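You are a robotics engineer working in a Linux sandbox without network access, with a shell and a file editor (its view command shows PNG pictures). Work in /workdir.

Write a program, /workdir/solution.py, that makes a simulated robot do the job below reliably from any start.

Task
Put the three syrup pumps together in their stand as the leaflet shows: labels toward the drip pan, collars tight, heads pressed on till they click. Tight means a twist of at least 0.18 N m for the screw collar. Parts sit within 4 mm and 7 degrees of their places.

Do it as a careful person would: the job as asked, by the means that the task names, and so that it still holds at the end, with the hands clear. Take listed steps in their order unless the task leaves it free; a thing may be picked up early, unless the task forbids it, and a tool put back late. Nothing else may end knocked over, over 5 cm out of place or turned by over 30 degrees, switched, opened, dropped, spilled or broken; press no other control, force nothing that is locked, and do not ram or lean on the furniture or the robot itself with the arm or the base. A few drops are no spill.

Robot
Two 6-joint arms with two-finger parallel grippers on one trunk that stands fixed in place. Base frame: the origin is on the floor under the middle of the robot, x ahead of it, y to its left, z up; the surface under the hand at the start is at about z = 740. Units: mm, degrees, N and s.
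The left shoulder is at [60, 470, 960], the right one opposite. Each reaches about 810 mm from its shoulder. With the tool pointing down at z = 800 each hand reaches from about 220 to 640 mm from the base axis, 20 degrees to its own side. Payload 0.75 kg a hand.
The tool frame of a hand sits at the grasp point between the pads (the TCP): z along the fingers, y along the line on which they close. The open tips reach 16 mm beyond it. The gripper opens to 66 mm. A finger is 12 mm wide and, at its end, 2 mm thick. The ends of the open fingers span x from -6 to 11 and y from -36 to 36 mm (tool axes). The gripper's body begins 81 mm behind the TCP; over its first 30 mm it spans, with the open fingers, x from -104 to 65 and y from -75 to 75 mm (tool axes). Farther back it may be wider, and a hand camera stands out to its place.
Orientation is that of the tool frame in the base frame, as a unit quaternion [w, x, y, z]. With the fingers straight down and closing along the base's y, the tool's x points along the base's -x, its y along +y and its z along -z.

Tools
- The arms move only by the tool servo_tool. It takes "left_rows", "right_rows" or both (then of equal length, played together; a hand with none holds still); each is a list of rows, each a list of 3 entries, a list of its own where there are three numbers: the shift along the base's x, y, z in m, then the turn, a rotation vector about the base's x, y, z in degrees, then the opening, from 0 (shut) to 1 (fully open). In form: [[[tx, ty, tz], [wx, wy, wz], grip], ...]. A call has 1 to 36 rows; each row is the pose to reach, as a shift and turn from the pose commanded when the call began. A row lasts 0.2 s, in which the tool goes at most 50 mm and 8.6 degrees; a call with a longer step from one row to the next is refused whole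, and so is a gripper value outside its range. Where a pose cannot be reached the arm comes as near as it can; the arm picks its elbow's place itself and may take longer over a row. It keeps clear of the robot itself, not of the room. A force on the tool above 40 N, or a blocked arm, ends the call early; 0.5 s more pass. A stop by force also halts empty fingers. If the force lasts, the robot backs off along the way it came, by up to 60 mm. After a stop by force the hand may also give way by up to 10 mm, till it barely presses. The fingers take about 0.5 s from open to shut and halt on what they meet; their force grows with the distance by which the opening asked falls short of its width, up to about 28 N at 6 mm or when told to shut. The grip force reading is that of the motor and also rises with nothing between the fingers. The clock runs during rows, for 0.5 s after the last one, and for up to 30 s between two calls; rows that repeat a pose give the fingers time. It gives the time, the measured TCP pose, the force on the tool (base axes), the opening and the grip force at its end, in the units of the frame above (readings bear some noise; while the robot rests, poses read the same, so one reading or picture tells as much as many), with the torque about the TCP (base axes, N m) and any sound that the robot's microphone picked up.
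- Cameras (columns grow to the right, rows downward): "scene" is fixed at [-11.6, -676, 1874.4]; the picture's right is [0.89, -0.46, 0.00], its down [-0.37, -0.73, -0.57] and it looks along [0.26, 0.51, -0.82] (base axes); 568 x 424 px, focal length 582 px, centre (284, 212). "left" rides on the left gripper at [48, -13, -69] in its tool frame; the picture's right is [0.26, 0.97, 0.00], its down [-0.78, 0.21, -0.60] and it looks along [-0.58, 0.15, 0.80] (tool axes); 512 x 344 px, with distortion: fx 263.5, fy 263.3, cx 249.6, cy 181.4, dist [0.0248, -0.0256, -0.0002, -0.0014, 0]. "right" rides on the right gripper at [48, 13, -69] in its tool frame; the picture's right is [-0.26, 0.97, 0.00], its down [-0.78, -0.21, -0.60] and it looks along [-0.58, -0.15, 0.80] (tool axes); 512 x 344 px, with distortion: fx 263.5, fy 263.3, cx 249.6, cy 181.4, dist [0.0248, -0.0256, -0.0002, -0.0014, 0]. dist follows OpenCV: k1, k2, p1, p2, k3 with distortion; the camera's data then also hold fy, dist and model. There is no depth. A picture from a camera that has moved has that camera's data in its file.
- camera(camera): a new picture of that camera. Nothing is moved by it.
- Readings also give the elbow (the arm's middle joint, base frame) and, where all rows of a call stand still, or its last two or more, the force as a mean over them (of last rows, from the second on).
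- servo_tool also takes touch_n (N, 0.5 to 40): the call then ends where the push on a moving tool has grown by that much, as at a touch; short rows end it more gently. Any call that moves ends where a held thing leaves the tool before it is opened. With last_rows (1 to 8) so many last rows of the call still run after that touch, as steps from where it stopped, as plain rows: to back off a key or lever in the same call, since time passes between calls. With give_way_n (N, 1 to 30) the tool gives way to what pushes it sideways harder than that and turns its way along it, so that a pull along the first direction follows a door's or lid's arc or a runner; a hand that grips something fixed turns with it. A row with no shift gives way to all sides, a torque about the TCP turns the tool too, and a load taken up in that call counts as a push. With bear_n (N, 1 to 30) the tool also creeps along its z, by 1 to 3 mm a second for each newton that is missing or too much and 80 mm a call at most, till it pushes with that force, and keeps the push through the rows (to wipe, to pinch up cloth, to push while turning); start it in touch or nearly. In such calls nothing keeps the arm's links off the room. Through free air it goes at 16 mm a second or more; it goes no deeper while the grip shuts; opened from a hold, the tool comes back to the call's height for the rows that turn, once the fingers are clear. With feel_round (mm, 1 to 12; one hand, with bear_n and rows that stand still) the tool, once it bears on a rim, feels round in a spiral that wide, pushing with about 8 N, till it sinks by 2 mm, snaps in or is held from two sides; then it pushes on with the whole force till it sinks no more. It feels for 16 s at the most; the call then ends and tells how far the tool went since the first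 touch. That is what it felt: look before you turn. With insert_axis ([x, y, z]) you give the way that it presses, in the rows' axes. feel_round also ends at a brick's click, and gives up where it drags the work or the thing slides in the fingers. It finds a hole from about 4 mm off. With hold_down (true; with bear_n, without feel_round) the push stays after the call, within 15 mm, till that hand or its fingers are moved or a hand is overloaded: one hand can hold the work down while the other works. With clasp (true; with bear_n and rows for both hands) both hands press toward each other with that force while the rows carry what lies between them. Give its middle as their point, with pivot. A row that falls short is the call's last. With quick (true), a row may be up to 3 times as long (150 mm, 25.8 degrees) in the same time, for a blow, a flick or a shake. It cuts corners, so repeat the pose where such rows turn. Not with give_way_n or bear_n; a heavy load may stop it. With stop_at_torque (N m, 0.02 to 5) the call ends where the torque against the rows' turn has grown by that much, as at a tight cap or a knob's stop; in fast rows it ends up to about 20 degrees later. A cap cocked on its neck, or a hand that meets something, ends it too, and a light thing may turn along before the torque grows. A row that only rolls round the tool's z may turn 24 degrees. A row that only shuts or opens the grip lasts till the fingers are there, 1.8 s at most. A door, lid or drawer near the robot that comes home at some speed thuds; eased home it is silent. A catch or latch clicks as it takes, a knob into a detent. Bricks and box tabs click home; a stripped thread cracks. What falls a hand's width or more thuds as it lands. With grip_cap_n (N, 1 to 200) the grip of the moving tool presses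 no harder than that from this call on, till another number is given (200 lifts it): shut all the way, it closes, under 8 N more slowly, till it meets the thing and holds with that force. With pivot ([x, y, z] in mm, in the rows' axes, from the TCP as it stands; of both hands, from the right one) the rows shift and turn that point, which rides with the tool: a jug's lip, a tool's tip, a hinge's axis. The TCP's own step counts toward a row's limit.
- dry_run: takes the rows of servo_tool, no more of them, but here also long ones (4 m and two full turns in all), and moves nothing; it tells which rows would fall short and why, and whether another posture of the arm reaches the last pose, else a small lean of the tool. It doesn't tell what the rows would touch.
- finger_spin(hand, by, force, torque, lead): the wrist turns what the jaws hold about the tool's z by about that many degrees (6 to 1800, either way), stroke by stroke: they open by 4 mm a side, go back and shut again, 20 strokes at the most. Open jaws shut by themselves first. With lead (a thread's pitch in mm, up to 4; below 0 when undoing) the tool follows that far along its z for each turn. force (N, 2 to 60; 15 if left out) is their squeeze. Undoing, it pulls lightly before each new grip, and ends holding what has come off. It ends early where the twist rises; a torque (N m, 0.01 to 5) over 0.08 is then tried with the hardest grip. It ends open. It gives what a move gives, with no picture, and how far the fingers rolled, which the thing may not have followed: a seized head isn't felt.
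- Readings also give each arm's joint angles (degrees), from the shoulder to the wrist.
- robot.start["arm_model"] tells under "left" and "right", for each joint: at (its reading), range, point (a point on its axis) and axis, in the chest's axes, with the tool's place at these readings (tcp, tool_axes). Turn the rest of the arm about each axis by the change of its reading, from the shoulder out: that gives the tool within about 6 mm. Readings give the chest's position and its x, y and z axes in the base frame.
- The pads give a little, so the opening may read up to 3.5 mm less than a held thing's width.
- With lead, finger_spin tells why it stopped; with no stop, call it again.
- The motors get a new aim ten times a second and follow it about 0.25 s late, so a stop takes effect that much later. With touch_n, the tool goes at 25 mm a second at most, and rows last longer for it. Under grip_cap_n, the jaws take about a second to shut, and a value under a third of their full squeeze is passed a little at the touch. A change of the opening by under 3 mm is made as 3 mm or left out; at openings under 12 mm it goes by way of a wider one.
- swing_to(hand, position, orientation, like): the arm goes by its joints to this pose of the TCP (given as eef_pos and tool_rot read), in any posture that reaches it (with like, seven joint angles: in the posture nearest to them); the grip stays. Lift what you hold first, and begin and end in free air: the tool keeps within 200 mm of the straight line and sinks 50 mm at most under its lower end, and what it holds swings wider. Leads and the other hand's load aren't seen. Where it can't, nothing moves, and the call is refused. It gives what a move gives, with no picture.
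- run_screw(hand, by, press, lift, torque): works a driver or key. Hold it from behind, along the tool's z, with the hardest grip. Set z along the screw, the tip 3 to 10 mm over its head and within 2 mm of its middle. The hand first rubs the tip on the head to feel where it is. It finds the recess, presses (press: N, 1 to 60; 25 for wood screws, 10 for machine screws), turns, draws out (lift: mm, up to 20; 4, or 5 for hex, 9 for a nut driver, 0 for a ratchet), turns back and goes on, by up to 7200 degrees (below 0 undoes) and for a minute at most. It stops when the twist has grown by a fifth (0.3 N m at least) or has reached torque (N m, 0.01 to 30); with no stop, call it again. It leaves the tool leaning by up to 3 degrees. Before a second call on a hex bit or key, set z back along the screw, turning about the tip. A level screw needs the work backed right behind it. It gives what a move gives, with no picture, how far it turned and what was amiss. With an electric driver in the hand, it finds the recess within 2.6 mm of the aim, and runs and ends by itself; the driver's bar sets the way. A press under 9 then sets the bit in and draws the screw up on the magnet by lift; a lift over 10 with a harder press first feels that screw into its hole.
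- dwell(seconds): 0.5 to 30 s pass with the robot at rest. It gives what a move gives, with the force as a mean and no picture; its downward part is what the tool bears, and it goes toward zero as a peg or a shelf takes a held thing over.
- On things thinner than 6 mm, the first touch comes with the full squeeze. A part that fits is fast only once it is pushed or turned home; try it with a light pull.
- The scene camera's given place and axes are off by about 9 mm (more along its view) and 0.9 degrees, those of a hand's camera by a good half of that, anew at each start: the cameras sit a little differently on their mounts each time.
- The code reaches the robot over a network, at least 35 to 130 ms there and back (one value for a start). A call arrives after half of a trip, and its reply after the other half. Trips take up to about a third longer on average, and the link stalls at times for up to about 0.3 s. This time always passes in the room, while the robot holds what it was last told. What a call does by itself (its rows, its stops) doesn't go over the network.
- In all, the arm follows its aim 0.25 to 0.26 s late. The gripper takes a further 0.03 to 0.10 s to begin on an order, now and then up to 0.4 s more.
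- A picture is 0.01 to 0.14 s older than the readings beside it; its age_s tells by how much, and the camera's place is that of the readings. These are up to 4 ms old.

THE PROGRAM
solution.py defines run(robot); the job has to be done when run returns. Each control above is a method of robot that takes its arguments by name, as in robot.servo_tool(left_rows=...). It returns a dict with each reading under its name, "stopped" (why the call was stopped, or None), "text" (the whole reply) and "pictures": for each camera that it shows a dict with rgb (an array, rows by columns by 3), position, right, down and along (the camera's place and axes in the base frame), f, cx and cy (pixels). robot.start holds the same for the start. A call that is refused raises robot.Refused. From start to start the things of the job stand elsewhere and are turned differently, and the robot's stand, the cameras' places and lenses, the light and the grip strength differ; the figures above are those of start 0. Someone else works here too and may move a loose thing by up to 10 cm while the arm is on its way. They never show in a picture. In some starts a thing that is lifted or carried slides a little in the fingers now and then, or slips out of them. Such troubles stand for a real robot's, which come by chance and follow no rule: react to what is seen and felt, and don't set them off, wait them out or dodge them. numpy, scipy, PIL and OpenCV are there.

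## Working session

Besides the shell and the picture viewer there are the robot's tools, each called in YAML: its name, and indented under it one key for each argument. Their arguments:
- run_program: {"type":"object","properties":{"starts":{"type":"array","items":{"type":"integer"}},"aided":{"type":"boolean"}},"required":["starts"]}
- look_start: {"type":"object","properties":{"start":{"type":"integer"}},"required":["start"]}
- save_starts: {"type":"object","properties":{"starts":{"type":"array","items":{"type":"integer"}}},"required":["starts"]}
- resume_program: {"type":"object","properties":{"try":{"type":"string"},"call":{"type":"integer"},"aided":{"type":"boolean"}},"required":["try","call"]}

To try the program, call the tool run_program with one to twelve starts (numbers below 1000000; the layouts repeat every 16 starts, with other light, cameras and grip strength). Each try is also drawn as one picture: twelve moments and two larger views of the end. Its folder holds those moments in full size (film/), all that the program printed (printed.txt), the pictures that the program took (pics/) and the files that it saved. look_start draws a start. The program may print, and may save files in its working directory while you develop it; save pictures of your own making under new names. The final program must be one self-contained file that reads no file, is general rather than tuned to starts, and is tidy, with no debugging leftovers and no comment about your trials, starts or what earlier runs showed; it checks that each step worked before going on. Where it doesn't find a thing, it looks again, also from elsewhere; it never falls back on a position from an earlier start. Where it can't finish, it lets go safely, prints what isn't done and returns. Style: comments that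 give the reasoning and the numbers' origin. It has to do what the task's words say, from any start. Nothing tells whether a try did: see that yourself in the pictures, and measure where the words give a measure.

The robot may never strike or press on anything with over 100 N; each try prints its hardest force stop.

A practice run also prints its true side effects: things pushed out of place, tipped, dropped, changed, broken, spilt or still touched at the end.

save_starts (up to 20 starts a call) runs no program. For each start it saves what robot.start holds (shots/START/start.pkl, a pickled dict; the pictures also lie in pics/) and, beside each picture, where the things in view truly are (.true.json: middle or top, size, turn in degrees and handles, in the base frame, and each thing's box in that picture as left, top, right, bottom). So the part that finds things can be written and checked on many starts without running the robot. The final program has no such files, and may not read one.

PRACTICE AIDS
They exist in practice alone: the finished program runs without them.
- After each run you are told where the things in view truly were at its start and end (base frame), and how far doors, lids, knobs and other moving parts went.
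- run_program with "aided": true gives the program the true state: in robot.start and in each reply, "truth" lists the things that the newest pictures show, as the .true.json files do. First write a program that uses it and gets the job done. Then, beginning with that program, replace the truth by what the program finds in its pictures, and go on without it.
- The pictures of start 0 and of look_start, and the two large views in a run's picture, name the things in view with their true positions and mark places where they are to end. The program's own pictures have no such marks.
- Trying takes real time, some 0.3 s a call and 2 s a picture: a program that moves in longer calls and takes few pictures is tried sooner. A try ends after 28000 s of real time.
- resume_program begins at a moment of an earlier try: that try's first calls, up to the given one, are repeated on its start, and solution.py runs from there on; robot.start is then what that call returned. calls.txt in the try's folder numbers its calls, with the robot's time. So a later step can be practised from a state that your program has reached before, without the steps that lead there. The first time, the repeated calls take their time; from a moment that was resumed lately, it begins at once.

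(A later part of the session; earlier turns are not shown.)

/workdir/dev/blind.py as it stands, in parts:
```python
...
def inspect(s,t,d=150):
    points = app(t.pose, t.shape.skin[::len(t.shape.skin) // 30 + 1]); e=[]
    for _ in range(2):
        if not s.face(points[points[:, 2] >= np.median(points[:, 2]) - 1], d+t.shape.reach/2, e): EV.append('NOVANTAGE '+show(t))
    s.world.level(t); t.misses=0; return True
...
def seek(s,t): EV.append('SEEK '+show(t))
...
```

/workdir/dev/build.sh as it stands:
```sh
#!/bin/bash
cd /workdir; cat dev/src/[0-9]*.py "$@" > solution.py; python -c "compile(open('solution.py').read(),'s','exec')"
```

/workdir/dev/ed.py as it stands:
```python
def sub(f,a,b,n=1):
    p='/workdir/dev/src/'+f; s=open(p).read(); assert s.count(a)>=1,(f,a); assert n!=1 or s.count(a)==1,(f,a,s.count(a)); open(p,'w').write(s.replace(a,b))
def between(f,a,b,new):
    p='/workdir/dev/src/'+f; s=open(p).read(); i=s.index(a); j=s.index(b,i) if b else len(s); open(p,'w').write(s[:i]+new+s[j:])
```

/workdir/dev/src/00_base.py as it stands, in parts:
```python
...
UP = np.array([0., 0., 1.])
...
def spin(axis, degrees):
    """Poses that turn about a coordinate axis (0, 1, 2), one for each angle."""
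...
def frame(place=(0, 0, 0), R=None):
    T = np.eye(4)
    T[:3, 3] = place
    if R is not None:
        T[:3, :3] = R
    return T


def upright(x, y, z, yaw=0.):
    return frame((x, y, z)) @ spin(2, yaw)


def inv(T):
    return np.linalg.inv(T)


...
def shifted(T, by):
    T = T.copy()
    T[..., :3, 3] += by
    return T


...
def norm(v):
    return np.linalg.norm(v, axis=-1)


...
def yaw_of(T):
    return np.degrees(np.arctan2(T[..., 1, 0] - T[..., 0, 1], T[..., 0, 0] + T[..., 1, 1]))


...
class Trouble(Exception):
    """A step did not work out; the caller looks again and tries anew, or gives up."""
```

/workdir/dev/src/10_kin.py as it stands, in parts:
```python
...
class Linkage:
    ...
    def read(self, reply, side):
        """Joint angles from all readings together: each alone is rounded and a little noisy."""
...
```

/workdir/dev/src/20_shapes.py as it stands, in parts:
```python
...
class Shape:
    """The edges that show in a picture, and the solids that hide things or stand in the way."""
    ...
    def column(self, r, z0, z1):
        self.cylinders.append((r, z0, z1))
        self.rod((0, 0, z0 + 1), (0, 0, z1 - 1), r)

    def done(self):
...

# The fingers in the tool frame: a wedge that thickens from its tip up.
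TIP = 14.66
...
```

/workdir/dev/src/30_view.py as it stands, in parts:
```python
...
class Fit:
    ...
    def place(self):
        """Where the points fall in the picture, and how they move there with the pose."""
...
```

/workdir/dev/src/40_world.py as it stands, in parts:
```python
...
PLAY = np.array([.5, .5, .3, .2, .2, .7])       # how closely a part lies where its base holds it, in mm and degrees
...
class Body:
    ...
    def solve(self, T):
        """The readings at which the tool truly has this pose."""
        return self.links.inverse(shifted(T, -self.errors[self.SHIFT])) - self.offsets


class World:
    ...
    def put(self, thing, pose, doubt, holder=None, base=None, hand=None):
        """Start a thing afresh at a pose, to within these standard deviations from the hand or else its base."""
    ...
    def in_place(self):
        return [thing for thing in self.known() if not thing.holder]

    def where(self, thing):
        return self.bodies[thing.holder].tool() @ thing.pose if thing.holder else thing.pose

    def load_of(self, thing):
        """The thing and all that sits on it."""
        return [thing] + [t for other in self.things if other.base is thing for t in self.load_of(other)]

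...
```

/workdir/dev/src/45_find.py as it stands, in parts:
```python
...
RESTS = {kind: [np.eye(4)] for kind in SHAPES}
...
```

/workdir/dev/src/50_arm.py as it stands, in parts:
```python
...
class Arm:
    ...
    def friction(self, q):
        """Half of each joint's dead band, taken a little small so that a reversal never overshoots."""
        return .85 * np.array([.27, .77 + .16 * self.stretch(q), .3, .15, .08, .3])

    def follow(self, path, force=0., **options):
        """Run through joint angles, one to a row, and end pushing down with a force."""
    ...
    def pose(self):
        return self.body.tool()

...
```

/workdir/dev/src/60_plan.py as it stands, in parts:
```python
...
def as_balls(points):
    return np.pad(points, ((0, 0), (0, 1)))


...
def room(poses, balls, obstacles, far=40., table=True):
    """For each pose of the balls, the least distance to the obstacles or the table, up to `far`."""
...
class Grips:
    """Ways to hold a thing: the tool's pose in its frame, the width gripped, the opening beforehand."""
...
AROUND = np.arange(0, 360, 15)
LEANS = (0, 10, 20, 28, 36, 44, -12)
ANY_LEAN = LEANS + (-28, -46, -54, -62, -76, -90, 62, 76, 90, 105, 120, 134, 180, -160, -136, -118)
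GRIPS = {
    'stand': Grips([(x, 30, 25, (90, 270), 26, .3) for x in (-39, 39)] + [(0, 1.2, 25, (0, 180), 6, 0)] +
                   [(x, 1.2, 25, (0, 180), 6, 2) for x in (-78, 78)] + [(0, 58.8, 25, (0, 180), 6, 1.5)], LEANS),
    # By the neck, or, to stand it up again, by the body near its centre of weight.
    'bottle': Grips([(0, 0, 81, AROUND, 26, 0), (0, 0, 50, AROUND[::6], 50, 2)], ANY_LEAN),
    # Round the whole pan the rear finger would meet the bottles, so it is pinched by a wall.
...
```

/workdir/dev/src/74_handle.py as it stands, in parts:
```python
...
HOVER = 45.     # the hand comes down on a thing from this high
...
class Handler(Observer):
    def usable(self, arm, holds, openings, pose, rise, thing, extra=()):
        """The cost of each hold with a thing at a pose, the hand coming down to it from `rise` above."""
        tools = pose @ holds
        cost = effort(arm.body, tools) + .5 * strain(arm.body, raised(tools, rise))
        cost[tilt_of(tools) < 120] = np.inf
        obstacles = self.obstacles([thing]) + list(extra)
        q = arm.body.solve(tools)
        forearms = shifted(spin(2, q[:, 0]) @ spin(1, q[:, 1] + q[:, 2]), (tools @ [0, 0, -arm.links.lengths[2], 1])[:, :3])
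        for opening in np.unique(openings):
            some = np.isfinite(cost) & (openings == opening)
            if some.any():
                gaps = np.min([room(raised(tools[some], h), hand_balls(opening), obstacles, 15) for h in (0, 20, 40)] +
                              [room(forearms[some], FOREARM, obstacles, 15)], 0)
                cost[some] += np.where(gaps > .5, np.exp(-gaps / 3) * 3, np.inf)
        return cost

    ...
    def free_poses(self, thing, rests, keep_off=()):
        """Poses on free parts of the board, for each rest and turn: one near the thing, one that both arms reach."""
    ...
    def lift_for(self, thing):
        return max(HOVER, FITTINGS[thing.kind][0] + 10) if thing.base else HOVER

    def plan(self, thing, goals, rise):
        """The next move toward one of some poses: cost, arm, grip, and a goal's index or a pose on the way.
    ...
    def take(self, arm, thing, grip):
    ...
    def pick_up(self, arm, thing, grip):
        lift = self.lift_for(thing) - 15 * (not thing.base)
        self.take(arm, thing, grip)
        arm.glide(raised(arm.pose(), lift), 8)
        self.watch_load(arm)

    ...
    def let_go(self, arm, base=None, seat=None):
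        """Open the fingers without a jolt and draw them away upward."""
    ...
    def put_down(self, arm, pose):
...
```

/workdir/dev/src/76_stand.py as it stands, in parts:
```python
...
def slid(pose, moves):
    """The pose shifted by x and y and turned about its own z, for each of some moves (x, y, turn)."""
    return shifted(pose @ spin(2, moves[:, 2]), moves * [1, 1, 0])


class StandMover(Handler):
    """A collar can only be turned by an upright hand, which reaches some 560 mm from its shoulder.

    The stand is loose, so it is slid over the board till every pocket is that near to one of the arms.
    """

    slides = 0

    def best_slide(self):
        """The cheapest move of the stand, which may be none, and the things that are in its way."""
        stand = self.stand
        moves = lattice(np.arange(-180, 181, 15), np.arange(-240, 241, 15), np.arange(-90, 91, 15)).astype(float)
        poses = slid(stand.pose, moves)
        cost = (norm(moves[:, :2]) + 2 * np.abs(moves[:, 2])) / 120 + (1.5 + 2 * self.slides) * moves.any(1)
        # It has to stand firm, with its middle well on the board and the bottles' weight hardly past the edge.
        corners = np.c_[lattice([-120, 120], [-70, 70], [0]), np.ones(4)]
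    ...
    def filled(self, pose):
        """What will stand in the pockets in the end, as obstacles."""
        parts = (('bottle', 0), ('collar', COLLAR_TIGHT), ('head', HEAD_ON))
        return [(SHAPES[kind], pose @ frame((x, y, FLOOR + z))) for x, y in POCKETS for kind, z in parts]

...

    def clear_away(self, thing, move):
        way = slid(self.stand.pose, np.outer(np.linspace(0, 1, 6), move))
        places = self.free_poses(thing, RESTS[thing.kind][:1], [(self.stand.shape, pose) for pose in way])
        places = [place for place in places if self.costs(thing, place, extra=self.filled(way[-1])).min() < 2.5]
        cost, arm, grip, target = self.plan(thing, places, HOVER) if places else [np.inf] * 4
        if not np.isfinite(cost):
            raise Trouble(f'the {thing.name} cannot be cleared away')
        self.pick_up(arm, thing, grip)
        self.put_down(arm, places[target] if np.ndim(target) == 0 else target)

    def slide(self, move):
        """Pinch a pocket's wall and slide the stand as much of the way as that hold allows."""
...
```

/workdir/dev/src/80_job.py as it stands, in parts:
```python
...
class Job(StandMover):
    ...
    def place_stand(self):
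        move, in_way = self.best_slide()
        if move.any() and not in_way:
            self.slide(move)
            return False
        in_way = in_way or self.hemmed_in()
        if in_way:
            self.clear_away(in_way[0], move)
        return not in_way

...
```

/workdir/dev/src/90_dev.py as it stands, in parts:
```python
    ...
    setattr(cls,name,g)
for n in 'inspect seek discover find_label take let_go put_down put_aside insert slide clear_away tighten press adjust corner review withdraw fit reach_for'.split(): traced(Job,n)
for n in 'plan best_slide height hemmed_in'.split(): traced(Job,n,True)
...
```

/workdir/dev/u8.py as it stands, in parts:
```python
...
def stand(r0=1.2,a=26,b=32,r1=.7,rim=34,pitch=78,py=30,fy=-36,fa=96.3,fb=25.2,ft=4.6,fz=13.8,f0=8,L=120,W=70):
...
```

```bash
cd /workdir/dev; python - <<'E'
exec(open('ed.py').read())
between('76_stand.py',"    def clear_away(self, thing, move):",None,'''    def clear_away(self, thing, move=np.zeros(3), keep_off=()):
        way = slid(self.stand.pose, np.outer(np.linspace(0, 1, 6), move))
        places = self.free_poses(thing, RESTS[thing.kind][:1], [(self.stand.shape, pose) for pose in way] + list(keep_off))
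        places = [place for place in places if self.costs(thing, place, extra=self.filled(way[-1])).min() < 2.5]
        cost, arm, grip, target = self.plan(thing, places, HOVER) if places else [np.inf] * 4
        if not np.isfinite(cost):
            raise Trouble(f'the {thing.name} cannot be cleared away')
        self.pick_up(arm, thing, grip)
        self.put_down(arm, places[target] if np.ndim(target) == 0 else target)

    def unblock(self, thing, goals, rise):
        """Move the neighbour that keeps the hands away from a thing or from its seat."""
        world = self.world

        def cost_with(other, by):
            poses = {part: part.pose for part in world.load_of(other)}
            for part in poses:
                part.pose = shifted(part.pose, by)
            cost = self.costs(thing, thing.squared, self.lift_for(thing)).min()
            cost += min(self.costs(thing, goal, rise).min() for goal in goals)
            for part in poses:
                part.pose = poses[part]
            return cost

        others = [t for t in world.in_place() if not t.base and t.kind not in ('stand', 'board') and t is not thing]
        others = [t for t in others if np.isfinite(cost_with(t, UP * 1e3))]
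        if not others or np.isfinite(cost_with(others[0], np.zeros(3))):
            raise Trouble(f'the {thing.name} is out of reach')
        other = min(others, key=lambda t: t.kind == 'rack')
        if other.kind != 'rack':
            return self.clear_away(other, keep_off=[(BERTH, frame(pose[:3, 3])) for pose in (thing.pose, goals[0])])
        # The rack is none of the job's parts, so it has to stay within 5 cm of its place.
        moves = spin(2, yaw_of(other.pose) + AROUND[::2])[:, :3, 0] * 40 - self.rack_shift
        obstacles = self.obstacles(world.load_of(other) + [self.board])
        gaps = room(np.array([shifted(other.pose, move) for move in moves]), as_balls(other.shape.skin), obstacles, table=False)
        costs = [cost_with(other, move) + abs(move @ other.pose[:3, 1]) / 20 for move in moves] + np.where(gaps > 4, 0, np.inf)
        if not np.isfinite(costs).any():
            raise Trouble(f'the rack is in the way of the {thing.name}')
        self.rack_shift = self.rack_shift + self.slide(other, moves[costs.argmin()])

    def slide(self, thing, move):
        """Pinch the stand or the rack and slide it as much of the way as that hold allows; gives that part."""
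        world, grips, shares = self.world, GRIPS[thing.kind], np.linspace(0, 1, 9)
        way = slid(thing.pose, np.outer(shares, move))
        costs = np.array([self.costs(thing, pose) for pose in way])
        rolls = np.stack([arm.body.solve(way[:, None] @ grips.holds)[..., 5] for arm in self.arms], 1)
        costs[1:][np.abs(np.diff(rolls, axis=0)) > 90] = np.inf
        costs = (np.maximum.accumulate(costs) + grips.costs + 8 * (1 - shares[:, None, None]))[1:]
        if not np.isfinite(costs).any():
            raise Trouble(f'the {thing.name} is out of reach')
        last, side, grip = np.unravel_index(costs.argmin(), costs.shape)
        arm, move, start = self.arms[side], move * shares[last + 1], thing.pose
        load = {part: inv(start) @ part.pose for part in world.load_of(thing)[1:]}
        self.take(arm, thing, grip)
        try:
            rows = int(max(norm(move[:2]) / 5, abs(move[2]) / 2)) + 2
            way = slid(start, np.outer(np.r_[0, np.linspace(0, 1, rows), 1], move))
            # The stand weighs about 13 N. Bearing half of that keeps within the payload and halves the friction.
            arm.follow(arm.body.solve(way @ inv(thing.pose)), force=-6.5 * (thing is self.stand))
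        finally:
            self.let_go(arm)
            thing.pose, thing.firm = upright(*thing.pose[:2, 3], start[2, 3], yaw_of(thing.pose)), True
            for part, seat in load.items():
                world.put(part, thing.pose @ seat, PLAY, base=part.base)
        if not self.inspect(thing):
            self.seek(thing)
        return move
''')
sub('76_stand.py',"    slides = 0\n","    slides = 0                  # how often it has been slid\n    rack_shift = np.zeros(3)    # how far the rack has been moved out of the way\n")
sub('80_job.py',"""            self.slide(move)
""","""            self.slide(self.stand, move)
            self.slides += 1
""")
sub('80_job.py',"""            if not np.isfinite(cost):
                raise Trouble(f'the {thing.name} is out of reach')
            self.pick_up(arm, thing, grip)
            if np.ndim""","""            if not np.isfinite(cost):
                if not failures:    # a close look comes first
                    raise Trouble(f'the {thing.name} seems out of reach')
                return self.unblock(thing, goals, rise)
            self.pick_up(arm, thing, grip)
            if np.ndim""")
sub('60_plan.py',"""    # By the neck, or""","""    'rack': Grips([(x, 0, 82, (0, 180), 44, abs(x) / 60) for x in (-60, -25, 25, 60)], LEANS),
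    # By the neck, or""")
sub('60_plan.py',"LEANS = (0, 10, 20, 28, 36, 44, -12)\nANY_LEAN = LEANS + (-28,","LEANS = (0, 10, 20, 28, 36, 44, -12)\nANY_LEAN = LEANS + (50, -28,")
sub('20_shapes.py',"""# The fingers in the tool frame""","""BERTH = Shape(100.)     # the room that a hand needs round a part
BERTH.column(110, -50, 100)
BERTH.done()

# The fingers in the tool frame""")
sub('74_handle.py',"obstacles = self.obstacles([thing]) + list(extra)","obstacles = self.obstacles(self.world.load_of(thing) if thing.kind == 'rack' else [thing]) + list(extra)")
sub('90_dev.py',"slide clear_away","slide clear_away unblock")
E
(timeout 550 python blind.py 2 > /tmp/a.txt 2>&1 &  (timeout 550 python blind.py 9) > /tmp/b.txt 2>&1; wait); cat /tmp/a.txt /tmp/b.txt
```

```text
trying again: the head seems out of reach
2 t=1101 cpu=27 [] l:stand0 t0 l:honey5 t19 l:musta6 t0 l:molas7 t0 l:pan3 t9 l:grate4 t10 r:pump14 t36 r:pump11 t20 r:pump8 t10 r:colla12 t28 r:colla9 t19 r:colla15 t0 l:head13 t35 r:head16 t10 r:rack2 t19 r:head10 t37 (down) r:head10 t0
9 t=977 cpu=27 [] r:head13 t0 (down) r:stand0 t20 l:honey5 t19 l:musta6 t0 l:molas7 t0 l:pan3 t9 l:grate4 t9 r:pump14 t28 r:pump11 t19 r:pump8 t9 r:colla12 t28 r:colla15 t9 r:colla9 t0 r:head10 t28 r:head13 t11 r:head16 t0
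```

```bash
cd /workdir/dev; ./build.sh; wc -l ../solution.py
```

```text
2398 ../solution.py
```

run_program:
  starts: [16,17,18,19,20,21,23,24,26,27,29,30]
  aided: true

```text
start 16: the program ran to its end; ended at 1643 s after 774 calls; force stops 0; side effects: none; picture: runs/029_start16/film.png
truly, at the start (base frame, mm): pump stand middle [418.0, 73.0, 767.0], turned 177.0 degrees; honey bottle middle [303.0, 328.0, 795.0], turned 117.0 degrees; pump middle [520.0, -146.0, 812.0], turned -90.0 degrees; mustard bottle middle [324.0, 237.0, 795.0], turned -4.0 degrees; pump middle [520.0, -196.0, 812.0], turned -90.0 degrees; molasses bottle middle [347.0, 461.0, 795.0], turned -112.0 degrees; pump middle [520.0, -246.0, 812.0], turned -90.0 degrees; drip pan middle [427.0, 339.0, 760.0], turned -90.0 degrees; drip grate middle [561.0, 383.0, 764.0], turned -132.0 degrees; screw collar middle [449.0, -142.0, 759.0], turned -172.0 degrees; pump head middle [361.0, -35.0, 761.0], turned -84.0 degrees; screw collar middle [509.0, -312.0, 759.0], turned -90.0 degrees; pump head middle [524.0, -58.0, 761.0], turned 49.0 degrees; screw collar middle [393.0, -231.0, 759.0], turned 144.0 degrees; pump head middle [298.0, -360.0, 752.0], turned 2.0 degrees; maple work board middle [429.0, 69.0, 745.0], turned -90.0 degrees
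truly, at the end (base frame, mm): pump stand middle [365.0, 105.0, 767.0], turned 178.0 degrees; honey bottle middle [442.0, 72.0, 803.0], turned 178.0 degrees; pump middle [286.0, 77.0, 826.0], turned -57.0 degrees; mustard bottle middle [364.0, 74.0, 803.0], turned 177.0 degrees; molasses bottle middle [285.0, 77.0, 803.0], turned 177.0 degrees; drip pan middle [366.0, 140.0, 768.0], turned -2.0 degrees; drip grate middle [364.0, 141.0, 776.0], turned 178.0 degrees; screw collar middle [285.0, 77.0, 844.0], turned -131.0 degrees; pump head middle [287.0, 97.0, 880.0], turned 178.0 degrees; screw collar middle [442.0, 72.0, 844.0], turned -154.0 degrees; pump head middle [365.0, 95.0, 880.0], turned 176.0 degrees; screw collar middle [364.0, 74.0, 844.0], turned 92.0 degrees; pump head middle [445.0, 92.0, 880.0], turned 175.0 degrees; napkin middle [636.0, -498.0, 759.0], its own corners [[619.0, -576.0, 741.0], [557.0, -478.0, 741.0], [727.0, -401.0, 741.0], [760.0, -579.0, 741.0]], 32% lying open; pump drainer middle [519.0, -198.0, 792.0], turned -90.0 degrees
280 trying again: the fingers did not close on the pump
397 twist 0.12 [0.01 0.21 0.29]
514 twist 0.06 [0.07 0.23 0.3 ]
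618 twist 0.12 [0.07 0.15 0.19 0.21 0.21 0.25 0.28]
651 twist 0.06 [0.04 0.16 0.41]
774 done
calls 774 pics 153 cpu 169 t 1642.9

start 17: the program ran to its end; ended at 1988 s after 946 calls; force stops 0; side effects: none; picture: runs/029_start17/film.png
truly, at the start (base frame, mm): pump stand middle [462.0, 74.0, 767.0], turned -179.0 degrees; honey bottle middle [300.0, 285.0, 795.0], turned -124.0 degrees; pump middle [520.0, -195.0, 812.0], turned -90.0 degrees; mustard bottle middle [340.0, 205.0, 795.0], turned -90.0 degrees; pump middle [520.0, -245.0, 812.0], turned -90.0 degrees; molasses bottle middle [319.0, 372.0, 795.0], turned 57.0 degrees; pump middle [520.0, -295.0, 812.0], turned -90.0 degrees; drip pan middle [418.0, 318.0, 760.0], turned -100.0 degrees; drip grate middle [515.0, 290.0, 764.0], turned -90.0 degrees; screw collar middle [425.0, -170.0, 759.0], turned -90.0 degrees; pump head middle [507.0, -87.0, 761.0], turned -131.0 degrees; screw collar middle [425.0, -245.0, 759.0], turned -90.0 degrees; pump head middle [414.0, -77.0, 761.0], turned 124.0 degrees; screw collar middle [418.0, -340.0, 759.0], turned -12.0 degrees; pump head middle [505.0, -383.0, 752.0], turned -119.0 degrees; pump drainer middle [520.0, -245.0, 792.0], turned -90.0 degrees
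truly, at the end (base frame, mm): pump stand middle [352.0, 76.0, 767.0], turned -162.0 degrees; honey bottle middle [436.0, 71.0, 803.0], turned -162.0 degrees; pump middle [437.0, 72.0, 826.0], turned -103.0 degrees; mustard bottle middle [361.0, 47.0, 803.0], turned -162.0 degrees; pump middle [362.0, 47.0, 826.0], turned -50.0 degrees; molasses bottle middle [287.0, 23.0, 803.0], turned -163.0 degrees; pump middle [288.0, 24.0, 826.0], turned -55.0 degrees; drip pan middle [341.0, 110.0, 768.0], turned 18.0 degrees; drip grate middle [340.0, 109.0, 776.0], turned -162.0 degrees; screw collar middle [436.0, 71.0, 844.0], turned 39.0 degrees; pump head middle [282.0, 43.0, 880.0], turned -164.0 degrees; screw collar middle [361.0, 47.0, 844.0], turned 5.0 degrees; pump head middle [431.0, 91.0, 880.0], turned -163.0 degrees; screw collar middle [287.0, 23.0, 844.0], turned 14.0 degrees; pump head middle [357.0, 66.0, 880.0], turned -164.0 degrees; pump drainer middle [520.0, -246.0, 792.0], turned -89.0 degrees
125 trying again: the molasses has shifted in the fingers
233 trying again: the honey has shifted in the fingers
579 twist 0.05 [0.02 0.26]
664 twist 0.06 [0.2  0.28]
751 twist 0.05 [0.12 0.22 0.27]
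834 trying again: the head has shifted in the fingers
946 done
calls 946 pics 208 cpu 191 t 1988.2

start 18: the program ran to its end; ended at 2507 s after 1175 calls; force stops 9, the hardest at 46 N; side effects: none; picture: runs/029_start18/film.png
truly, at the start (base frame, mm): pump stand middle [452.0, 103.0, 767.0], turned 16.0 degrees; honey bottle middle [369.0, 394.0, 795.0], turned 28.0 degrees; pump middle [570.0, -95.0, 812.0], turned -90.0 degrees; mustard bottle middle [339.0, 311.0, 795.0], turned -2.0 degrees; pump middle [570.0, -145.0, 812.0], turned -90.0 degrees; molasses bottle middle [344.0, 507.0, 795.0], turned -35.0 degrees; pump middle [570.0, -195.0, 812.0], turned -90.0 degrees; drip pan middle [480.0, 390.0, 760.0], turned -90.0 degrees; drip grate middle [615.0, 448.0, 764.0], turned 60.0 degrees; screw collar middle [496.0, -150.0, 759.0], turned -160.0 degrees; pump head middle [605.0, -28.0, 761.0], turned -86.0 degrees; screw collar middle [433.0, -142.0, 759.0], turned -55.0 degrees; pump head middle [355.0, -133.0, 761.0], turned 92.0 degrees; screw collar middle [426.0, -207.0, 759.0], turned -33.0 degrees; pump head middle [418.0, -286.0, 752.0], turned 118.0 degrees; maple work board middle [480.0, 120.0, 745.0], turned -90.0 degrees
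truly, at the end (base frame, mm): pump stand middle [402.0, 62.0, 767.0], turned 86.0 degrees; honey bottle middle [367.0, -15.0, 803.0], turned 86.0 degrees; mustard bottle middle [372.0, 63.0, 803.0], turned 86.0 degrees; pump middle [372.0, 63.0, 826.0], turned -67.0 degrees; molasses bottle middle [378.0, 141.0, 803.0], turned 86.0 degrees; pump middle [368.0, -15.0, 826.0], turned -62.0 degrees; drip pan middle [439.0, 59.0, 768.0], turned -94.0 degrees; drip grate middle [438.0, 57.0, 776.0], turned -95.0 degrees; screw collar middle [372.0, 63.0, 844.0], turned -116.0 degrees; pump head middle [526.0, 68.0, 761.0], turned 93.0 degrees; screw collar middle [378.0, 141.0, 844.0], turned -151.0 degrees; pump head middle [397.0, 139.0, 880.0], turned 86.0 degrees; screw collar middle [367.0, -15.0, 844.0], turned -24.0 degrees; pump head middle [419.0, -286.0, 752.0], turned 118.0 degrees; pump drainer middle [591.0, -174.0, 792.0], turned -91.0 degrees; napkin middle [686.0, -448.0, 759.0], its own corners [[669.0, -526.0, 741.0], [607.0, -428.0, 741.0], [777.0, -351.0, 741.0], [810.0, -529.0, 741.0]], 32% lying open
131 trying again: stopped in row 6 (left hand): the held thing left the tool; the commanded pose is now the measured one
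226 trying again: the pan cannot be brought there as it is held
236 trying again: the pan cannot be brought there as it is held
492 twist 0.09 [0.18 0.13 0.21 0.11 0.19 0.22 0.27]
623 trying again: the fingers did not close on the collar
679 twist 0.07 [0.12 0.28]
813 twist 0.05 [0.07 0.23 0.19 0.26]
858 trying again: the head seems out of reach
878 trying again: stopped in row 6 (right hand): the force on the tool passed its limit at 40 N (the readings are from after the stop); the commanded pose is now the measured one
973 trying again: stopped in row 6 (right hand): the force on the tool passed its limit at 41 N (the readings are from after the stop); the commanded pose is now the measured one
997 trying again: stopped in row 6 (right hand): the force on the tool passed its limit at 46 N (the readings are from after the stop); the commanded pose is now the measured one
1007 the stand has been moved
1039 trying again: stopped in row 6 (right hand): the force on the tool passed its limit at 40 N (the readings are from after the stop); the commanded pose is now the measured one
1048 the stand has been moved
1083 trying again: stopped in row 6 (right hand): the force on the tool passed its limit at 41 N (the readings are from after the stop); the commanded pose is now the measured one
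1104 trying again: stopped in row 6 (right hand): the force on the tool passed its limit at 40 N (the readings are from after the stop); the commanded pose is now the measured one
1125 trying again: stopped in row 6 (right hand): the force on the tool passed its limit at 40 N (the readings are from after the stop); the commanded pose is now the measured one
1146 trying again: stopped in row 6 (right hand): the force on the tool passed its limit at 41 N (the readings are from after the stop); the commanded pose is now the measured one
1167 trying again: stopped in row 6 (right hand): the force on the tool passed its limit at 40 N (the readings are from after the stop); the commanded pose is now the measured one
1175 time cap
calls 1175 pics 251 cpu 248 t 2506.6

start 19: the program ran to its end; ended at 1951 s after 965 calls; force stops 0; side effects: none; picture: runs/029_start19/film.png
truly, at the start (base frame, mm): pump stand middle [455.0, 26.0, 767.0], turned 174.0 degrees; honey bottle middle [540.0, 169.0, 795.0], turned -159.0 degrees; pump middle [513.0, -202.0, 812.0], turned -90.0 degrees; mustard bottle middle [351.0, 182.0, 795.0], turned 77.0 degrees; pump middle [513.0, -252.0, 812.0], turned -90.0 degrees; molasses bottle middle [354.0, 270.0, 795.0], turned 164.0 degrees; pump middle [512.0, -302.0, 812.0], turned -90.0 degrees; drip pan middle [425.0, 284.0, 760.0], turned -90.0 degrees; drip grate middle [560.0, 340.0, 764.0], turned 24.0 degrees; screw collar middle [445.0, -211.0, 759.0], turned 178.0 degrees; pump head middle [499.0, -95.0, 761.0], turned -71.0 degrees; screw collar middle [400.0, -270.0, 759.0], turned -123.0 degrees; pump head middle [416.0, -137.0, 761.0], turned -23.0 degrees; screw collar middle [370.0, -364.0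, 759.0], turned -41.0 degrees; pump head middle [305.0, -383.0, 764.0], turned -172.0 degrees; maple work board middle [424.0, 14.0, 745.0], turned -90.0 degrees
truly, at the end (base frame, mm): pump stand middle [320.0, -17.0, 767.0], turned -97.0 degrees; honey bottle middle [359.0, 57.0, 803.0], turned -97.0 degrees; pump middle [360.0, 57.0, 826.0], turned -72.0 degrees; mustard bottle middle [349.0, -21.0, 803.0], turned -98.0 degrees; pump middle [350.0, -22.0, 826.0], turned -64.0 degrees; molasses bottle middle [340.0, -98.0, 803.0], turned -97.0 degrees; pump middle [340.0, -99.0, 826.0], turned -64.0 degrees; drip pan middle [283.0, -12.0, 768.0], turned -97.0 degrees; drip grate middle [282.0, -14.0, 776.0], turned -97.0 degrees; screw collar middle [359.0, 57.0, 844.0], turned -114.0 degrees; pump head middle [330.0, -19.0, 880.0], turned -98.0 degrees; screw collar middle [349.0, -21.0, 844.0], turned -109.0 degrees; pump head middle [340.0, 59.0, 880.0], turned -98.0 degrees; screw collar middle [340.0, -98.0, 844.0], turned -6.0 degrees; pump head middle [321.0, -97.0, 880.0], turned -97.0 degrees; pump drainer middle [508.0, -252.0, 792.0], turned -90.0 degrees
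318 trying again: the grate does not go in
525 twist 0.07 [0.12 0.3 ]
692 twist 0.04 [0.12 0.14 0.15 0.21 0.25 0.28]
815 twist 0.06 [0.11 0.19 0.28]
911 trying again: the head is not where it was
965 done
calls 965 pics 198 cpu 188 t 1950.7

start 20: the program ran to its end; ended at 1771 s after 770 calls; force stops 0; side effects: none; picture: runs/029_start20/film.png
truly, at the start (base frame, mm): pump stand middle [486.0, 82.0, 767.0], turned -73.0 degrees; honey bottle middle [421.0, 330.0, 795.0], turned -124.0 degrees; pump middle [611.0, -146.0, 812.0], turned -90.0 degrees; mustard bottle middle [434.0, 256.0, 795.0], turned -90.0 degrees; pump middle [611.0, -196.0, 812.0], turned -90.0 degrees; molasses bottle middle [382.0, 423.0, 795.0], turned 162.0 degrees; pump middle [611.0, -246.0, 812.0], turned -90.0 degrees; drip pan middle [525.0, 340.0, 760.0], turned -90.0 degrees; drip grate middle [642.0, 295.0, 764.0], turned 80.0 degrees; screw collar middle [494.0, -130.0, 759.0], turned -47.0 degrees; pump head middle [404.0, -112.0, 761.0], turned 50.0 degrees; screw collar middle [524.0, -256.0, 759.0], turned -178.0 degrees; pump head middle [421.0, -194.0, 761.0], turned -90.0 degrees; screw collar middle [494.0, -313.0, 759.0], turned 33.0 degrees; pump head middle [489.0, -373.0, 751.0], turned -78.0 degrees; maple work board middle [523.0, 70.0, 745.0], turned -90.0 degrees
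truly, at the end (base frame, mm): pump stand middle [427.0, 51.0, 767.0], turned 89.0 degrees; honey bottle middle [396.0, -26.0, 803.0], turned 89.0 degrees; mustard bottle middle [398.0, 52.0, 803.0], turned 89.0 degrees; molasses bottle middle [398.0, 129.0, 803.0], turned 89.0 degrees; pump middle [396.0, -27.0, 826.0], turned -49.0 degrees; drip pan middle [464.0, 51.0, 768.0], turned -91.0 degrees; drip grate middle [463.0, 50.0, 776.0], turned -91.0 degrees; screw collar middle [398.0, 129.0, 844.0], turned 18.0 degrees; pump head middle [419.0, 129.0, 880.0], turned 89.0 degrees; screw collar middle [398.0, 52.0, 844.0], turned -126.0 degrees; pump head middle [419.0, 51.0, 880.0], turned 89.0 degrees; screw collar middle [396.0, -26.0, 844.0], turned 37.0 degrees; pump head middle [416.0, -28.0, 880.0], turned 89.0 degrees
453 twist 0.06 [0.05 0.24 0.25 0.26]
551 twist 0.02 [0.17 0.27]
581 twist 0.04 [0.04 0.1  0.29]
666 twist 0.08 [-0.05  0.1   0.25]
770 done
calls 770 pics 165 cpu 170 t 1771.3

start 21: the program ran to its end; ended at 1615 s after 773 calls; force stops 0; side effects: none; picture: runs/029_start21/film.png
truly, at the start (base frame, mm): pump stand middle [512.0, 21.0, 767.0], turned -44.0 degrees; honey bottle middle [357.0, 282.0, 795.0], turned -94.0 degrees; pump middle [570.0, -195.0, 812.0], turned -90.0 degrees; mustard bottle middle [390.0, 205.0, 795.0], turned -90.0 degrees; pump middle [570.0, -245.0, 812.0], turned -90.0 degrees; molasses bottle middle [358.0, 365.0, 795.0], turned 107.0 degrees; pump middle [570.0, -295.0, 812.0], turned -90.0 degrees; drip pan middle [510.0, 265.0, 760.0], turned 86.0 degrees; drip grate middle [605.0, 326.0, 764.0], turned -74.0 degrees; screw collar middle [475.0, -170.0, 759.0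], turned -90.0 degrees; pump head middle [391.0, -148.0, 761.0], turned 102.0 degrees; screw collar middle [494.0, -270.0, 759.0], turned 2.0 degrees; pump head middle [403.0, -240.0, 761.0], turned 126.0 degrees; screw collar middle [519.0, -364.0, 759.0], turned 78.0 degrees; pump head middle [328.0, -345.0, 761.0], turned -66.0 degrees; pump drainer middle [570.0, -245.0, 792.0], turned -90.0 degrees
truly, at the end (base frame, mm): pump stand middle [383.0, 20.0, 767.0], turned 89.0 degrees; honey bottle middle [352.0, -57.0, 803.0], turned 89.0 degrees; pump middle [355.0, 98.0, 826.0], turned -60.0 degrees; mustard bottle middle [353.0, 21.0, 803.0], turned 89.0 degrees; pump middle [354.0, 21.0, 826.0], turned -49.0 degrees; molasses bottle middle [354.0, 98.0, 803.0], turned 89.0 degrees; drip pan middle [418.0, 21.0, 768.0], turned 89.0 degrees; drip grate middle [417.0, 21.0, 776.0], turned -91.0 degrees; screw collar middle [354.0, 98.0, 844.0], turned -115.0 degrees; pump head middle [375.0, 97.0, 880.0], turned 87.0 degrees; screw collar middle [353.0, 21.0, 844.0], turned 35.0 degrees; pump head middle [374.0, 20.0, 881.0], turned 87.0 degrees; screw collar middle [352.0, -57.0, 844.0], turned 103.0 degrees; pump head middle [371.0, -57.0, 882.0], turned 89.0 degrees; pump drainer middle [569.0, -246.0, 792.0], turned -90.0 degrees
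121 trying again: the mustard is not where it was
134 the mustard has been moved
433 twist 0.07 [0.16 0.29]
525 twist 0.07 [0.08 0.2  0.26]
616 twist 0.11 [0.1  0.17 0.2  0.21 0.24 0.29]
773 done
calls 773 pics 169 cpu 174 t 1615.1

start 23: the program ran to its end; ended at 1755 s after 818 calls; force stops 0; side effects: none; picture: runs/029_start23/film.png
truly, at the start (base frame, mm): pump stand middle [433.0, -8.0, 767.0], turned 135.0 degrees; honey bottle middle [297.0, 410.0, 795.0], turned -89.0 degrees; pump middle [528.0, -196.0, 812.0], turned -89.0 degrees; mustard bottle middle [338.0, 277.0, 795.0], turned -150.0 degrees; pump middle [529.0, -246.0, 812.0], turned -89.0 degrees; molasses bottle middle [366.0, 365.0, 795.0], turned 101.0 degrees; pump middle [529.0, -296.0, 812.0], turned -89.0 degrees; drip pan middle [433.0, 288.0, 760.0], turned -89.0 degrees; drip grate middle [560.0, 297.0, 764.0], turned -96.0 degrees; screw collar middle [413.0, -185.0, 759.0], turned -155.0 degrees; pump head middle [338.0, -173.0, 761.0], turned -89.0 degrees; screw collar middle [379.0, -272.0, 759.0], turned -90.0 degrees; pump head middle [328.0, -226.0, 761.0], turned 93.0 degrees; screw collar middle [434.0, -350.0, 759.0], turned -134.0 degrees; pump head middle [508.0, -381.0, 761.0], turned -58.0 degrees; pump drainer middle [529.0, -246.0, 792.0], turned -89.0 degrees
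truly, at the end (base frame, mm): pump stand middle [366.0, -6.0, 767.0], turned 91.0 degrees; honey bottle middle [337.0, -85.0, 803.0], turned 90.0 degrees; pump middle [334.0, 71.0, 826.0], turned -58.0 degrees; mustard bottle middle [335.0, -7.0, 803.0], turned 90.0 degrees; pump middle [336.0, -7.0, 826.0], turned -79.0 degrees; molasses bottle middle [334.0, 71.0, 803.0], turned 91.0 degrees; pump middle [338.0, -85.0, 826.0], turned -59.0 degrees; drip pan middle [401.0, -5.0, 768.0], turned -89.0 degrees; drip grate middle [401.0, -5.0, 776.0], turned -90.0 degrees; screw collar middle [334.0, 71.0, 844.0], turned -76.0 degrees; pump head middle [356.0, -8.0, 880.0], turned 91.0 degrees; screw collar middle [335.0, -7.0, 844.0], turned -68.0 degrees; pump head middle [354.0, 71.0, 880.0], turned 91.0 degrees; screw collar middle [337.0, -85.0, 844.0], turned -85.0 degrees; pump head middle [358.0, -86.0, 881.0], turned 90.0 degrees; pump drainer middle [527.0, -246.0, 792.0], turned -89.0 degrees
183 trying again: stopped in row 5 (left hand): the held thing left the tool; the commanded pose is now the measured one
480 twist 0.1 [0.04 0.1  0.12 0.17 0.18 0.23 0.23 0.26]
567 twist 0.07 [0.18 0.3 ]
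657 twist 0.09 [0.05 0.21 0.29]
666 trying again: the head is not where it was
684 the head has been moved
818 done
calls 818 pics 179 cpu 185 t 1754.5

start 24: the program ran to its end; ended at 2501 s after 1126 calls; force stops 0; side effects: pump grate is still touched; picture: runs/029_start24/film.png
truly, at the start (base frame, mm): pump stand middle [413.0, 15.0, 767.0], turned -20.0 degrees; honey bottle middle [360.0, 319.0, 795.0], turned 92.0 degrees; pump middle [520.0, -195.0, 812.0], turned -90.0 degrees; mustard bottle middle [359.0, 208.0, 795.0], turned -18.0 degrees; pump middle [520.0, -245.0, 812.0], turned -90.0 degrees; molasses bottle middle [283.0, 222.0, 795.0], turned -101.0 degrees; pump middle [520.0, -295.0, 812.0], turned -90.0 degrees; drip pan middle [430.0, 290.0, 760.0], turned -90.0 degrees; drip grate middle [557.0, 341.0, 764.0], turned -27.0 degrees; screw collar middle [422.0, -186.0, 759.0], turned 127.0 degrees; pump head middle [308.0, -145.0, 761.0], turned 175.0 degrees; screw collar middle [425.0, -245.0, 759.0], turned -90.0 degrees; pump head middle [362.0, -183.0, 761.0], turned -2.0 degrees; screw collar middle [440.0, -341.0, 759.0], turned 43.0 degrees; pump head middle [369.0, -391.0, 752.0], turned 155.0 degrees; maple work board middle [430.0, 20.0, 745.0], turned -90.0 degrees
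truly, at the end (base frame, mm): pump stand middle [364.0, 16.0, 767.0], turned 10.0 degrees; honey bottle middle [282.0, 31.0, 803.0], turned 9.0 degrees; pump middle [437.0, 59.0, 826.0], turned -113.0 degrees; mustard bottle middle [359.0, 45.0, 803.0], turned 10.0 degrees; pump middle [360.0, 45.0, 826.0], turned -77.0 degrees; molasses bottle middle [436.0, 59.0, 803.0], turned 10.0 degrees; pump middle [283.0, 30.0, 826.0], turned -49.0 degrees; drip pan middle [370.0, -20.0, 768.0], turned -169.0 degrees; drip grate middle [370.0, -19.0, 776.0], turned 10.0 degrees; screw collar middle [436.0, 59.0, 844.0], turned -135.0 degrees; pump head middle [363.0, 26.0, 880.0], turned 10.0 degrees; screw collar middle [359.0, 45.0, 844.0], turned -120.0 degrees; pump head middle [443.0, 41.0, 880.0], turned 19.0 degrees; screw collar middle [282.0, 31.0, 844.0], turned 75.0 degrees; pump head middle [286.0, 11.0, 880.0], turned 11.0 degrees; maple work board middle [431.0, 19.0, 745.0], turned -90.0 degrees
316 trying again: the grate does not go in
508 twist 0.05 [0.03 0.18 0.29]
604 twist 0.06 [0.19 0.29]
690 twist 0.08 [0.15 0.23 0.28]
700 trying again: the head is not where it was
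841 trying again: the molasses is not where it was
858 trying again: the fingers did not close on the molasses
875 trying again: the fingers did not close on the molasses
892 trying again: the fingers did not close on the molasses
911 trying again: the fingers did not close on the molasses
924 trying again: the molasses is not where it was
941 trying again: the fingers did not close on the molasses
954 trying again: the molasses is not where it was
971 trying again: the fingers did not close on the molasses
988 trying again: the fingers did not close on the molasses
1005 trying again: the fingers did not close on the molasses
1023 trying again: the fingers did not close on the molasses
1026 FAILED molasses bottle
1126 time cap
calls 1126 pics 246 cpu 213 t 2501.1

start 26: the program ran to its end; ended at 1646 s after 750 calls; force stops 1, the hardest at 42 N; side effects: none; picture: runs/029_start26/film.png
truly, at the start (base frame, mm): pump stand middle [513.0, 74.0, 767.0], turned -161.0 degrees; honey bottle middle [390.0, 340.0, 795.0], turned -90.0 degrees; pump middle [570.0, -145.0, 812.0], turned -90.0 degrees; mustard bottle middle [390.0, 255.0, 795.0], turned -90.0 degrees; pump middle [570.0, -195.0, 812.0], turned -90.0 degrees; molasses bottle middle [383.0, 438.0, 795.0], turned -47.0 degrees; pump middle [570.0, -245.0, 812.0], turned -90.0 degrees; drip pan middle [500.0, 433.0, 760.0], turned -79.0 degrees; drip grate middle [612.0, 335.0, 764.0], turned -84.0 degrees; screw collar middle [475.0, -120.0, 759.0], turned -90.0 degrees; pump head middle [352.0, -122.0, 761.0], turned 17.0 degrees; screw collar middle [469.0, -183.0, 759.0], turned -156.0 degrees; pump head middle [380.0, -195.0, 761.0], turned -90.0 degrees; screw collar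 middle [446.0, -263.0, 759.0], turned 147.0 degrees; pump head middle [498.0, -343.0, 761.0], turned 6.0 degrees; maple work board middle [480.0, 70.0, 745.0], turned -90.0 degrees
truly, at the end (base frame, mm): pump stand middle [390.0, 18.0, 767.0], turned 114.0 degrees; honey bottle middle [395.0, -66.0, 803.0], turned 114.0 degrees; pump middle [331.0, 76.0, 826.0], turned -78.0 degrees; mustard bottle middle [363.0, 5.0, 803.0], turned 114.0 degrees; pump middle [364.0, 5.0, 826.0], turned -75.0 degrees; molasses bottle middle [330.0, 76.0, 803.0], turned 113.0 degrees; pump middle [395.0, -66.0, 826.0], turned -66.0 degrees; drip pan middle [423.0, 33.0, 768.0], turned -66.0 degrees; drip grate middle [423.0, 33.0, 776.0], turned -66.0 degrees; screw collar middle [330.0, 76.0, 844.0], turned -100.0 degrees; pump head middle [382.0, 13.0, 880.0], turned 115.0 degrees; screw collar middle [363.0, 5.0, 844.0], turned -180.0 degrees; pump head middle [350.0, 84.0, 880.0], turned 112.0 degrees; screw collar middle [395.0, -66.0, 844.0], turned 154.0 degrees; pump head middle [413.0, -58.0, 881.0], turned 115.0 degrees; pump drainer middle [568.0, -194.0, 792.0], turned -90.0 degrees
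412 twist 0.03 [0.13 0.24 0.25 0.3 ]
494 twist 0.05 [0.19 0.27]
591 trying again: the fingers did not close on the collar
622 twist 0.07 [0.12 0.2  0.28]
635 trying again: stopped in row 3 (right hand): the force on the tool passed its limit at 42 N (the readings are from after the stop); the commanded pose is now the measured one
750 done
calls 750 pics 153 cpu 169 t 1645.7

start 27: the program ran to its end; ended at 2111 s after 1004 calls; force stops 1, the hardest at 40 N; side effects: none; picture: runs/029_start27/film.png
truly, at the start (base frame, mm): pump stand middle [495.0, 58.0, 767.0], turned -75.0 degrees; honey bottle middle [439.0, 335.0, 795.0], turned -91.0 degrees; pump middle [611.0, -153.0, 812.0], turned -91.0 degrees; mustard bottle middle [424.0, 242.0, 795.0], turned -163.0 degrees; pump middle [610.0, -203.0, 812.0], turned -91.0 degrees; molasses bottle middle [381.0, 430.0, 795.0], turned -46.0 degrees; pump middle [609.0, -253.0, 812.0], turned -91.0 degrees; drip pan middle [529.0, 334.0, 760.0], turned -91.0 degrees; drip grate middle [623.0, 304.0, 764.0], turned -73.0 degrees; screw collar middle [516.0, -126.0, 759.0], turned -91.0 degrees; pump head middle [426.0, -140.0, 761.0], turned 117.0 degrees; screw collar middle [515.0, -201.0, 759.0], turned -91.0 degrees; pump head middle [420.0, -200.0, 761.0], turned -91.0 degrees; screw collar middle [538.0, -300.0, 759.0], turned -123.0 degrees; pump head middle [366.0, -306.0, 761.0], turned -84.0 degrees; maple work board middle [524.0, 64.0, 745.0], turned -91.0 degrees
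truly, at the end (base frame, mm): pump stand middle [430.0, 123.0, 767.0], turned -133.0 degrees; honey bottle middle [505.0, 159.0, 803.0], turned -133.0 degrees; pump middle [506.0, 160.0, 826.0], turned -9.0 degrees; mustard bottle middle [452.0, 102.0, 803.0], turned -133.0 degrees; pump middle [453.0, 102.0, 826.0], turned -98.0 degrees; molasses bottle middle [399.0, 45.0, 803.0], turned -134.0 degrees; pump middle [399.0, 46.0, 826.0], turned -51.0 degrees; drip pan middle [404.0, 148.0, 768.0], turned -133.0 degrees; drip grate middle [404.0, 148.0, 776.0], turned -133.0 degrees; screw collar middle [505.0, 159.0, 844.0], turned -38.0 degrees; pump head middle [492.0, 174.0, 880.0], turned -136.0 degrees; screw collar middle [452.0, 102.0, 844.0], turned 8.0 degrees; pump head middle [386.0, 60.0, 880.0], turned -138.0 degrees; screw collar middle [399.0, 45.0, 844.0], turned -146.0 degrees; pump head middle [439.0, 116.0, 881.0], turned -134.0 degrees
128 trying again: the mustard is not where it was
564 twist 0.07 [0.2  0.21 0.26]
688 twist 0.09 [0.08 0.22 0.23 0.24 0.24 0.22 0.18 0.22 0.24 0.23 0.22 0.23 0.26]
717 twist 0.07 [0.02 0.21 0.35]
803 twist 0.09 [0.09 0.22 0.26]
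838 twist 0.06 [0.03 0.22 0.24 0.28]
919 trying again: stopped in row 6 (right hand): the force on the tool passed its limit at 40 N (the readings are from after the stop); the commanded pose is now the measured one
1004 done
calls 1004 pics 209 cpu 211 t 2111.4

start 29: the program ran to its end; ended at 1532 s after 719 calls; force stops 0; side effects: none; picture: runs/029_start29/film.png
truly, at the start (base frame, mm): pump stand middle [475.0, 235.0, 767.0], turned 177.0 degrees; honey bottle middle [470.0, 532.0, 795.0], turned 111.0 degrees; pump middle [570.0, -45.0, 812.0], turned -90.0 degrees; mustard bottle middle [354.0, 366.0, 795.0], turned 1.0 degrees; pump middle [570.0, -95.0, 812.0], turned -90.0 degrees; molasses bottle middle [379.0, 563.0, 795.0], turned -113.0 degrees; pump middle [570.0, -145.0, 812.0], turned -90.0 degrees; drip pan middle [516.0, 357.0, 760.0], turned 5.0 degrees; drip grate middle [618.0, 483.0, 764.0], turned -173.0 degrees; screw collar middle [475.0, -20.0, 759.0], turned -90.0 degrees; pump head middle [364.0, -17.0, 761.0], turned 176.0 degrees; screw collar middle [481.0, -108.0, 759.0], turned 119.0 degrees; pump head middle [586.0, 72.0, 761.0], turned -179.0 degrees; screw collar middle [475.0, -170.0, 759.0], turned -90.0 degrees; pump drainer middle [570.0, -95.0, 792.0], turned -90.0 degrees; maple work board middle [480.0, 170.0, 745.0], turned -90.0 degrees
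truly, at the end (base frame, mm): pump stand middle [406.0, 137.0, 767.0], turned 177.0 degrees; honey bottle middle [482.0, 103.0, 803.0], turned 178.0 degrees; pump middle [328.0, 110.0, 826.0], turned -62.0 degrees; mustard bottle middle [404.0, 107.0, 803.0], turned 177.0 degrees; molasses bottle middle [327.0, 110.0, 803.0], turned 177.0 degrees; drip pan middle [408.0, 174.0, 768.0], turned -3.0 degrees; drip grate middle [408.0, 172.0, 776.0], turned 177.0 degrees; screw collar middle [327.0, 110.0, 844.0], turned -118.0 degrees; pump head middle [329.0, 130.0, 880.0], turned 175.0 degrees; screw collar middle [404.0, 107.0, 844.0], turned -173.0 degrees; pump head middle [406.0, 126.0, 880.0], turned 174.0 degrees; screw collar middle [482.0, 103.0, 844.0], turned 4.0 degrees; pump head middle [485.0, 123.0, 880.0], turned 176.0 degrees; maple work board middle [480.0, 170.0, 745.0], turned -90.0 degrees
419 twist 0.05 [0.02 0.24 0.32]
503 twist 0.05 [0.17 0.31]
590 twist 0.06 [0.14 0.2  0.27]
719 done
calls 719 pics 151 cpu 192 t 1531.6

start 30: the program ran to its end; ended at 1897 s after 889 calls; force stops 0; side effects: none; picture: runs/029_start30/film.png
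truly, at the start (base frame, mm): pump stand middle [454.0, 100.0, 767.0], turned 169.0 degrees; honey bottle middle [400.0, 305.0, 795.0], turned -91.0 degrees; pump middle [569.0, -184.0, 812.0], turned -91.0 degrees; mustard bottle middle [344.0, 232.0, 795.0], turned 179.0 degrees; pump middle [568.0, -234.0, 812.0], turned -91.0 degrees; molasses bottle middle [355.0, 387.0, 795.0], turned -56.0 degrees; pump middle [566.0, -284.0, 812.0], turned -91.0 degrees; drip pan middle [490.0, 303.0, 760.0], turned -91.0 degrees; drip grate middle [598.0, 317.0, 764.0], turned -98.0 degrees; screw collar middle [456.0, -176.0, 759.0], turned -137.0 degrees; pump head middle [395.0, -115.0, 761.0], turned 90.0 degrees; screw collar middle [446.0, -238.0, 759.0], turned -26.0 degrees; pump head middle [378.0, -230.0, 761.0], turned -91.0 degrees; screw collar middle [471.0, -307.0, 759.0], turned -91.0 degrees; pump head middle [295.0, -303.0, 749.0], turned -90.0 degrees; maple work board middle [484.0, 33.0, 745.0], turned -91.0 degrees
truly, at the end (base frame, mm): pump stand middle [396.0, 52.0, 767.0], turned 100.0 degrees; honey bottle middle [380.0, -30.0, 803.0], turned 100.0 degrees; pump middle [355.0, 124.0, 826.0], turned -80.0 degrees; mustard bottle middle [367.0, 47.0, 803.0], turned 99.0 degrees; pump middle [368.0, 47.0, 826.0], turned -58.0 degrees; molasses bottle middle [354.0, 124.0, 803.0], turned 100.0 degrees; pump middle [381.0, -31.0, 826.0], turned -58.0 degrees; drip pan middle [432.0, 58.0, 768.0], turned -81.0 degrees; drip grate middle [432.0, 58.0, 776.0], turned -81.0 degrees; screw collar middle [354.0, 124.0, 844.0], turned -22.0 degrees; pump head middle [375.0, 128.0, 880.0], turned 100.0 degrees; screw collar middle [367.0, 47.0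, 844.0], turned 57.0 degrees; pump head middle [400.0, -28.0, 881.0], turned 99.0 degrees; screw collar middle [380.0, -30.0, 844.0], turned -67.0 degrees; pump head middle [388.0, 50.0, 880.0], turned 99.0 degrees; pump drainer middle [566.0, -234.0, 792.0], turned -91.0 degrees
402 twist 0.1 [0.11 0.24 0.31]
496 twist 0.05 [0.13 0.27]
590 twist 0.07 [0.08 0.14 0.18 0.2  0.26]
598 trying again: the head is not where it was
615 the head has been moved
701 trying again: the head does not go in
762 trying again: the head has shifted in the fingers
889 done
calls 889 pics 194 cpu 182 t 1897.1
```

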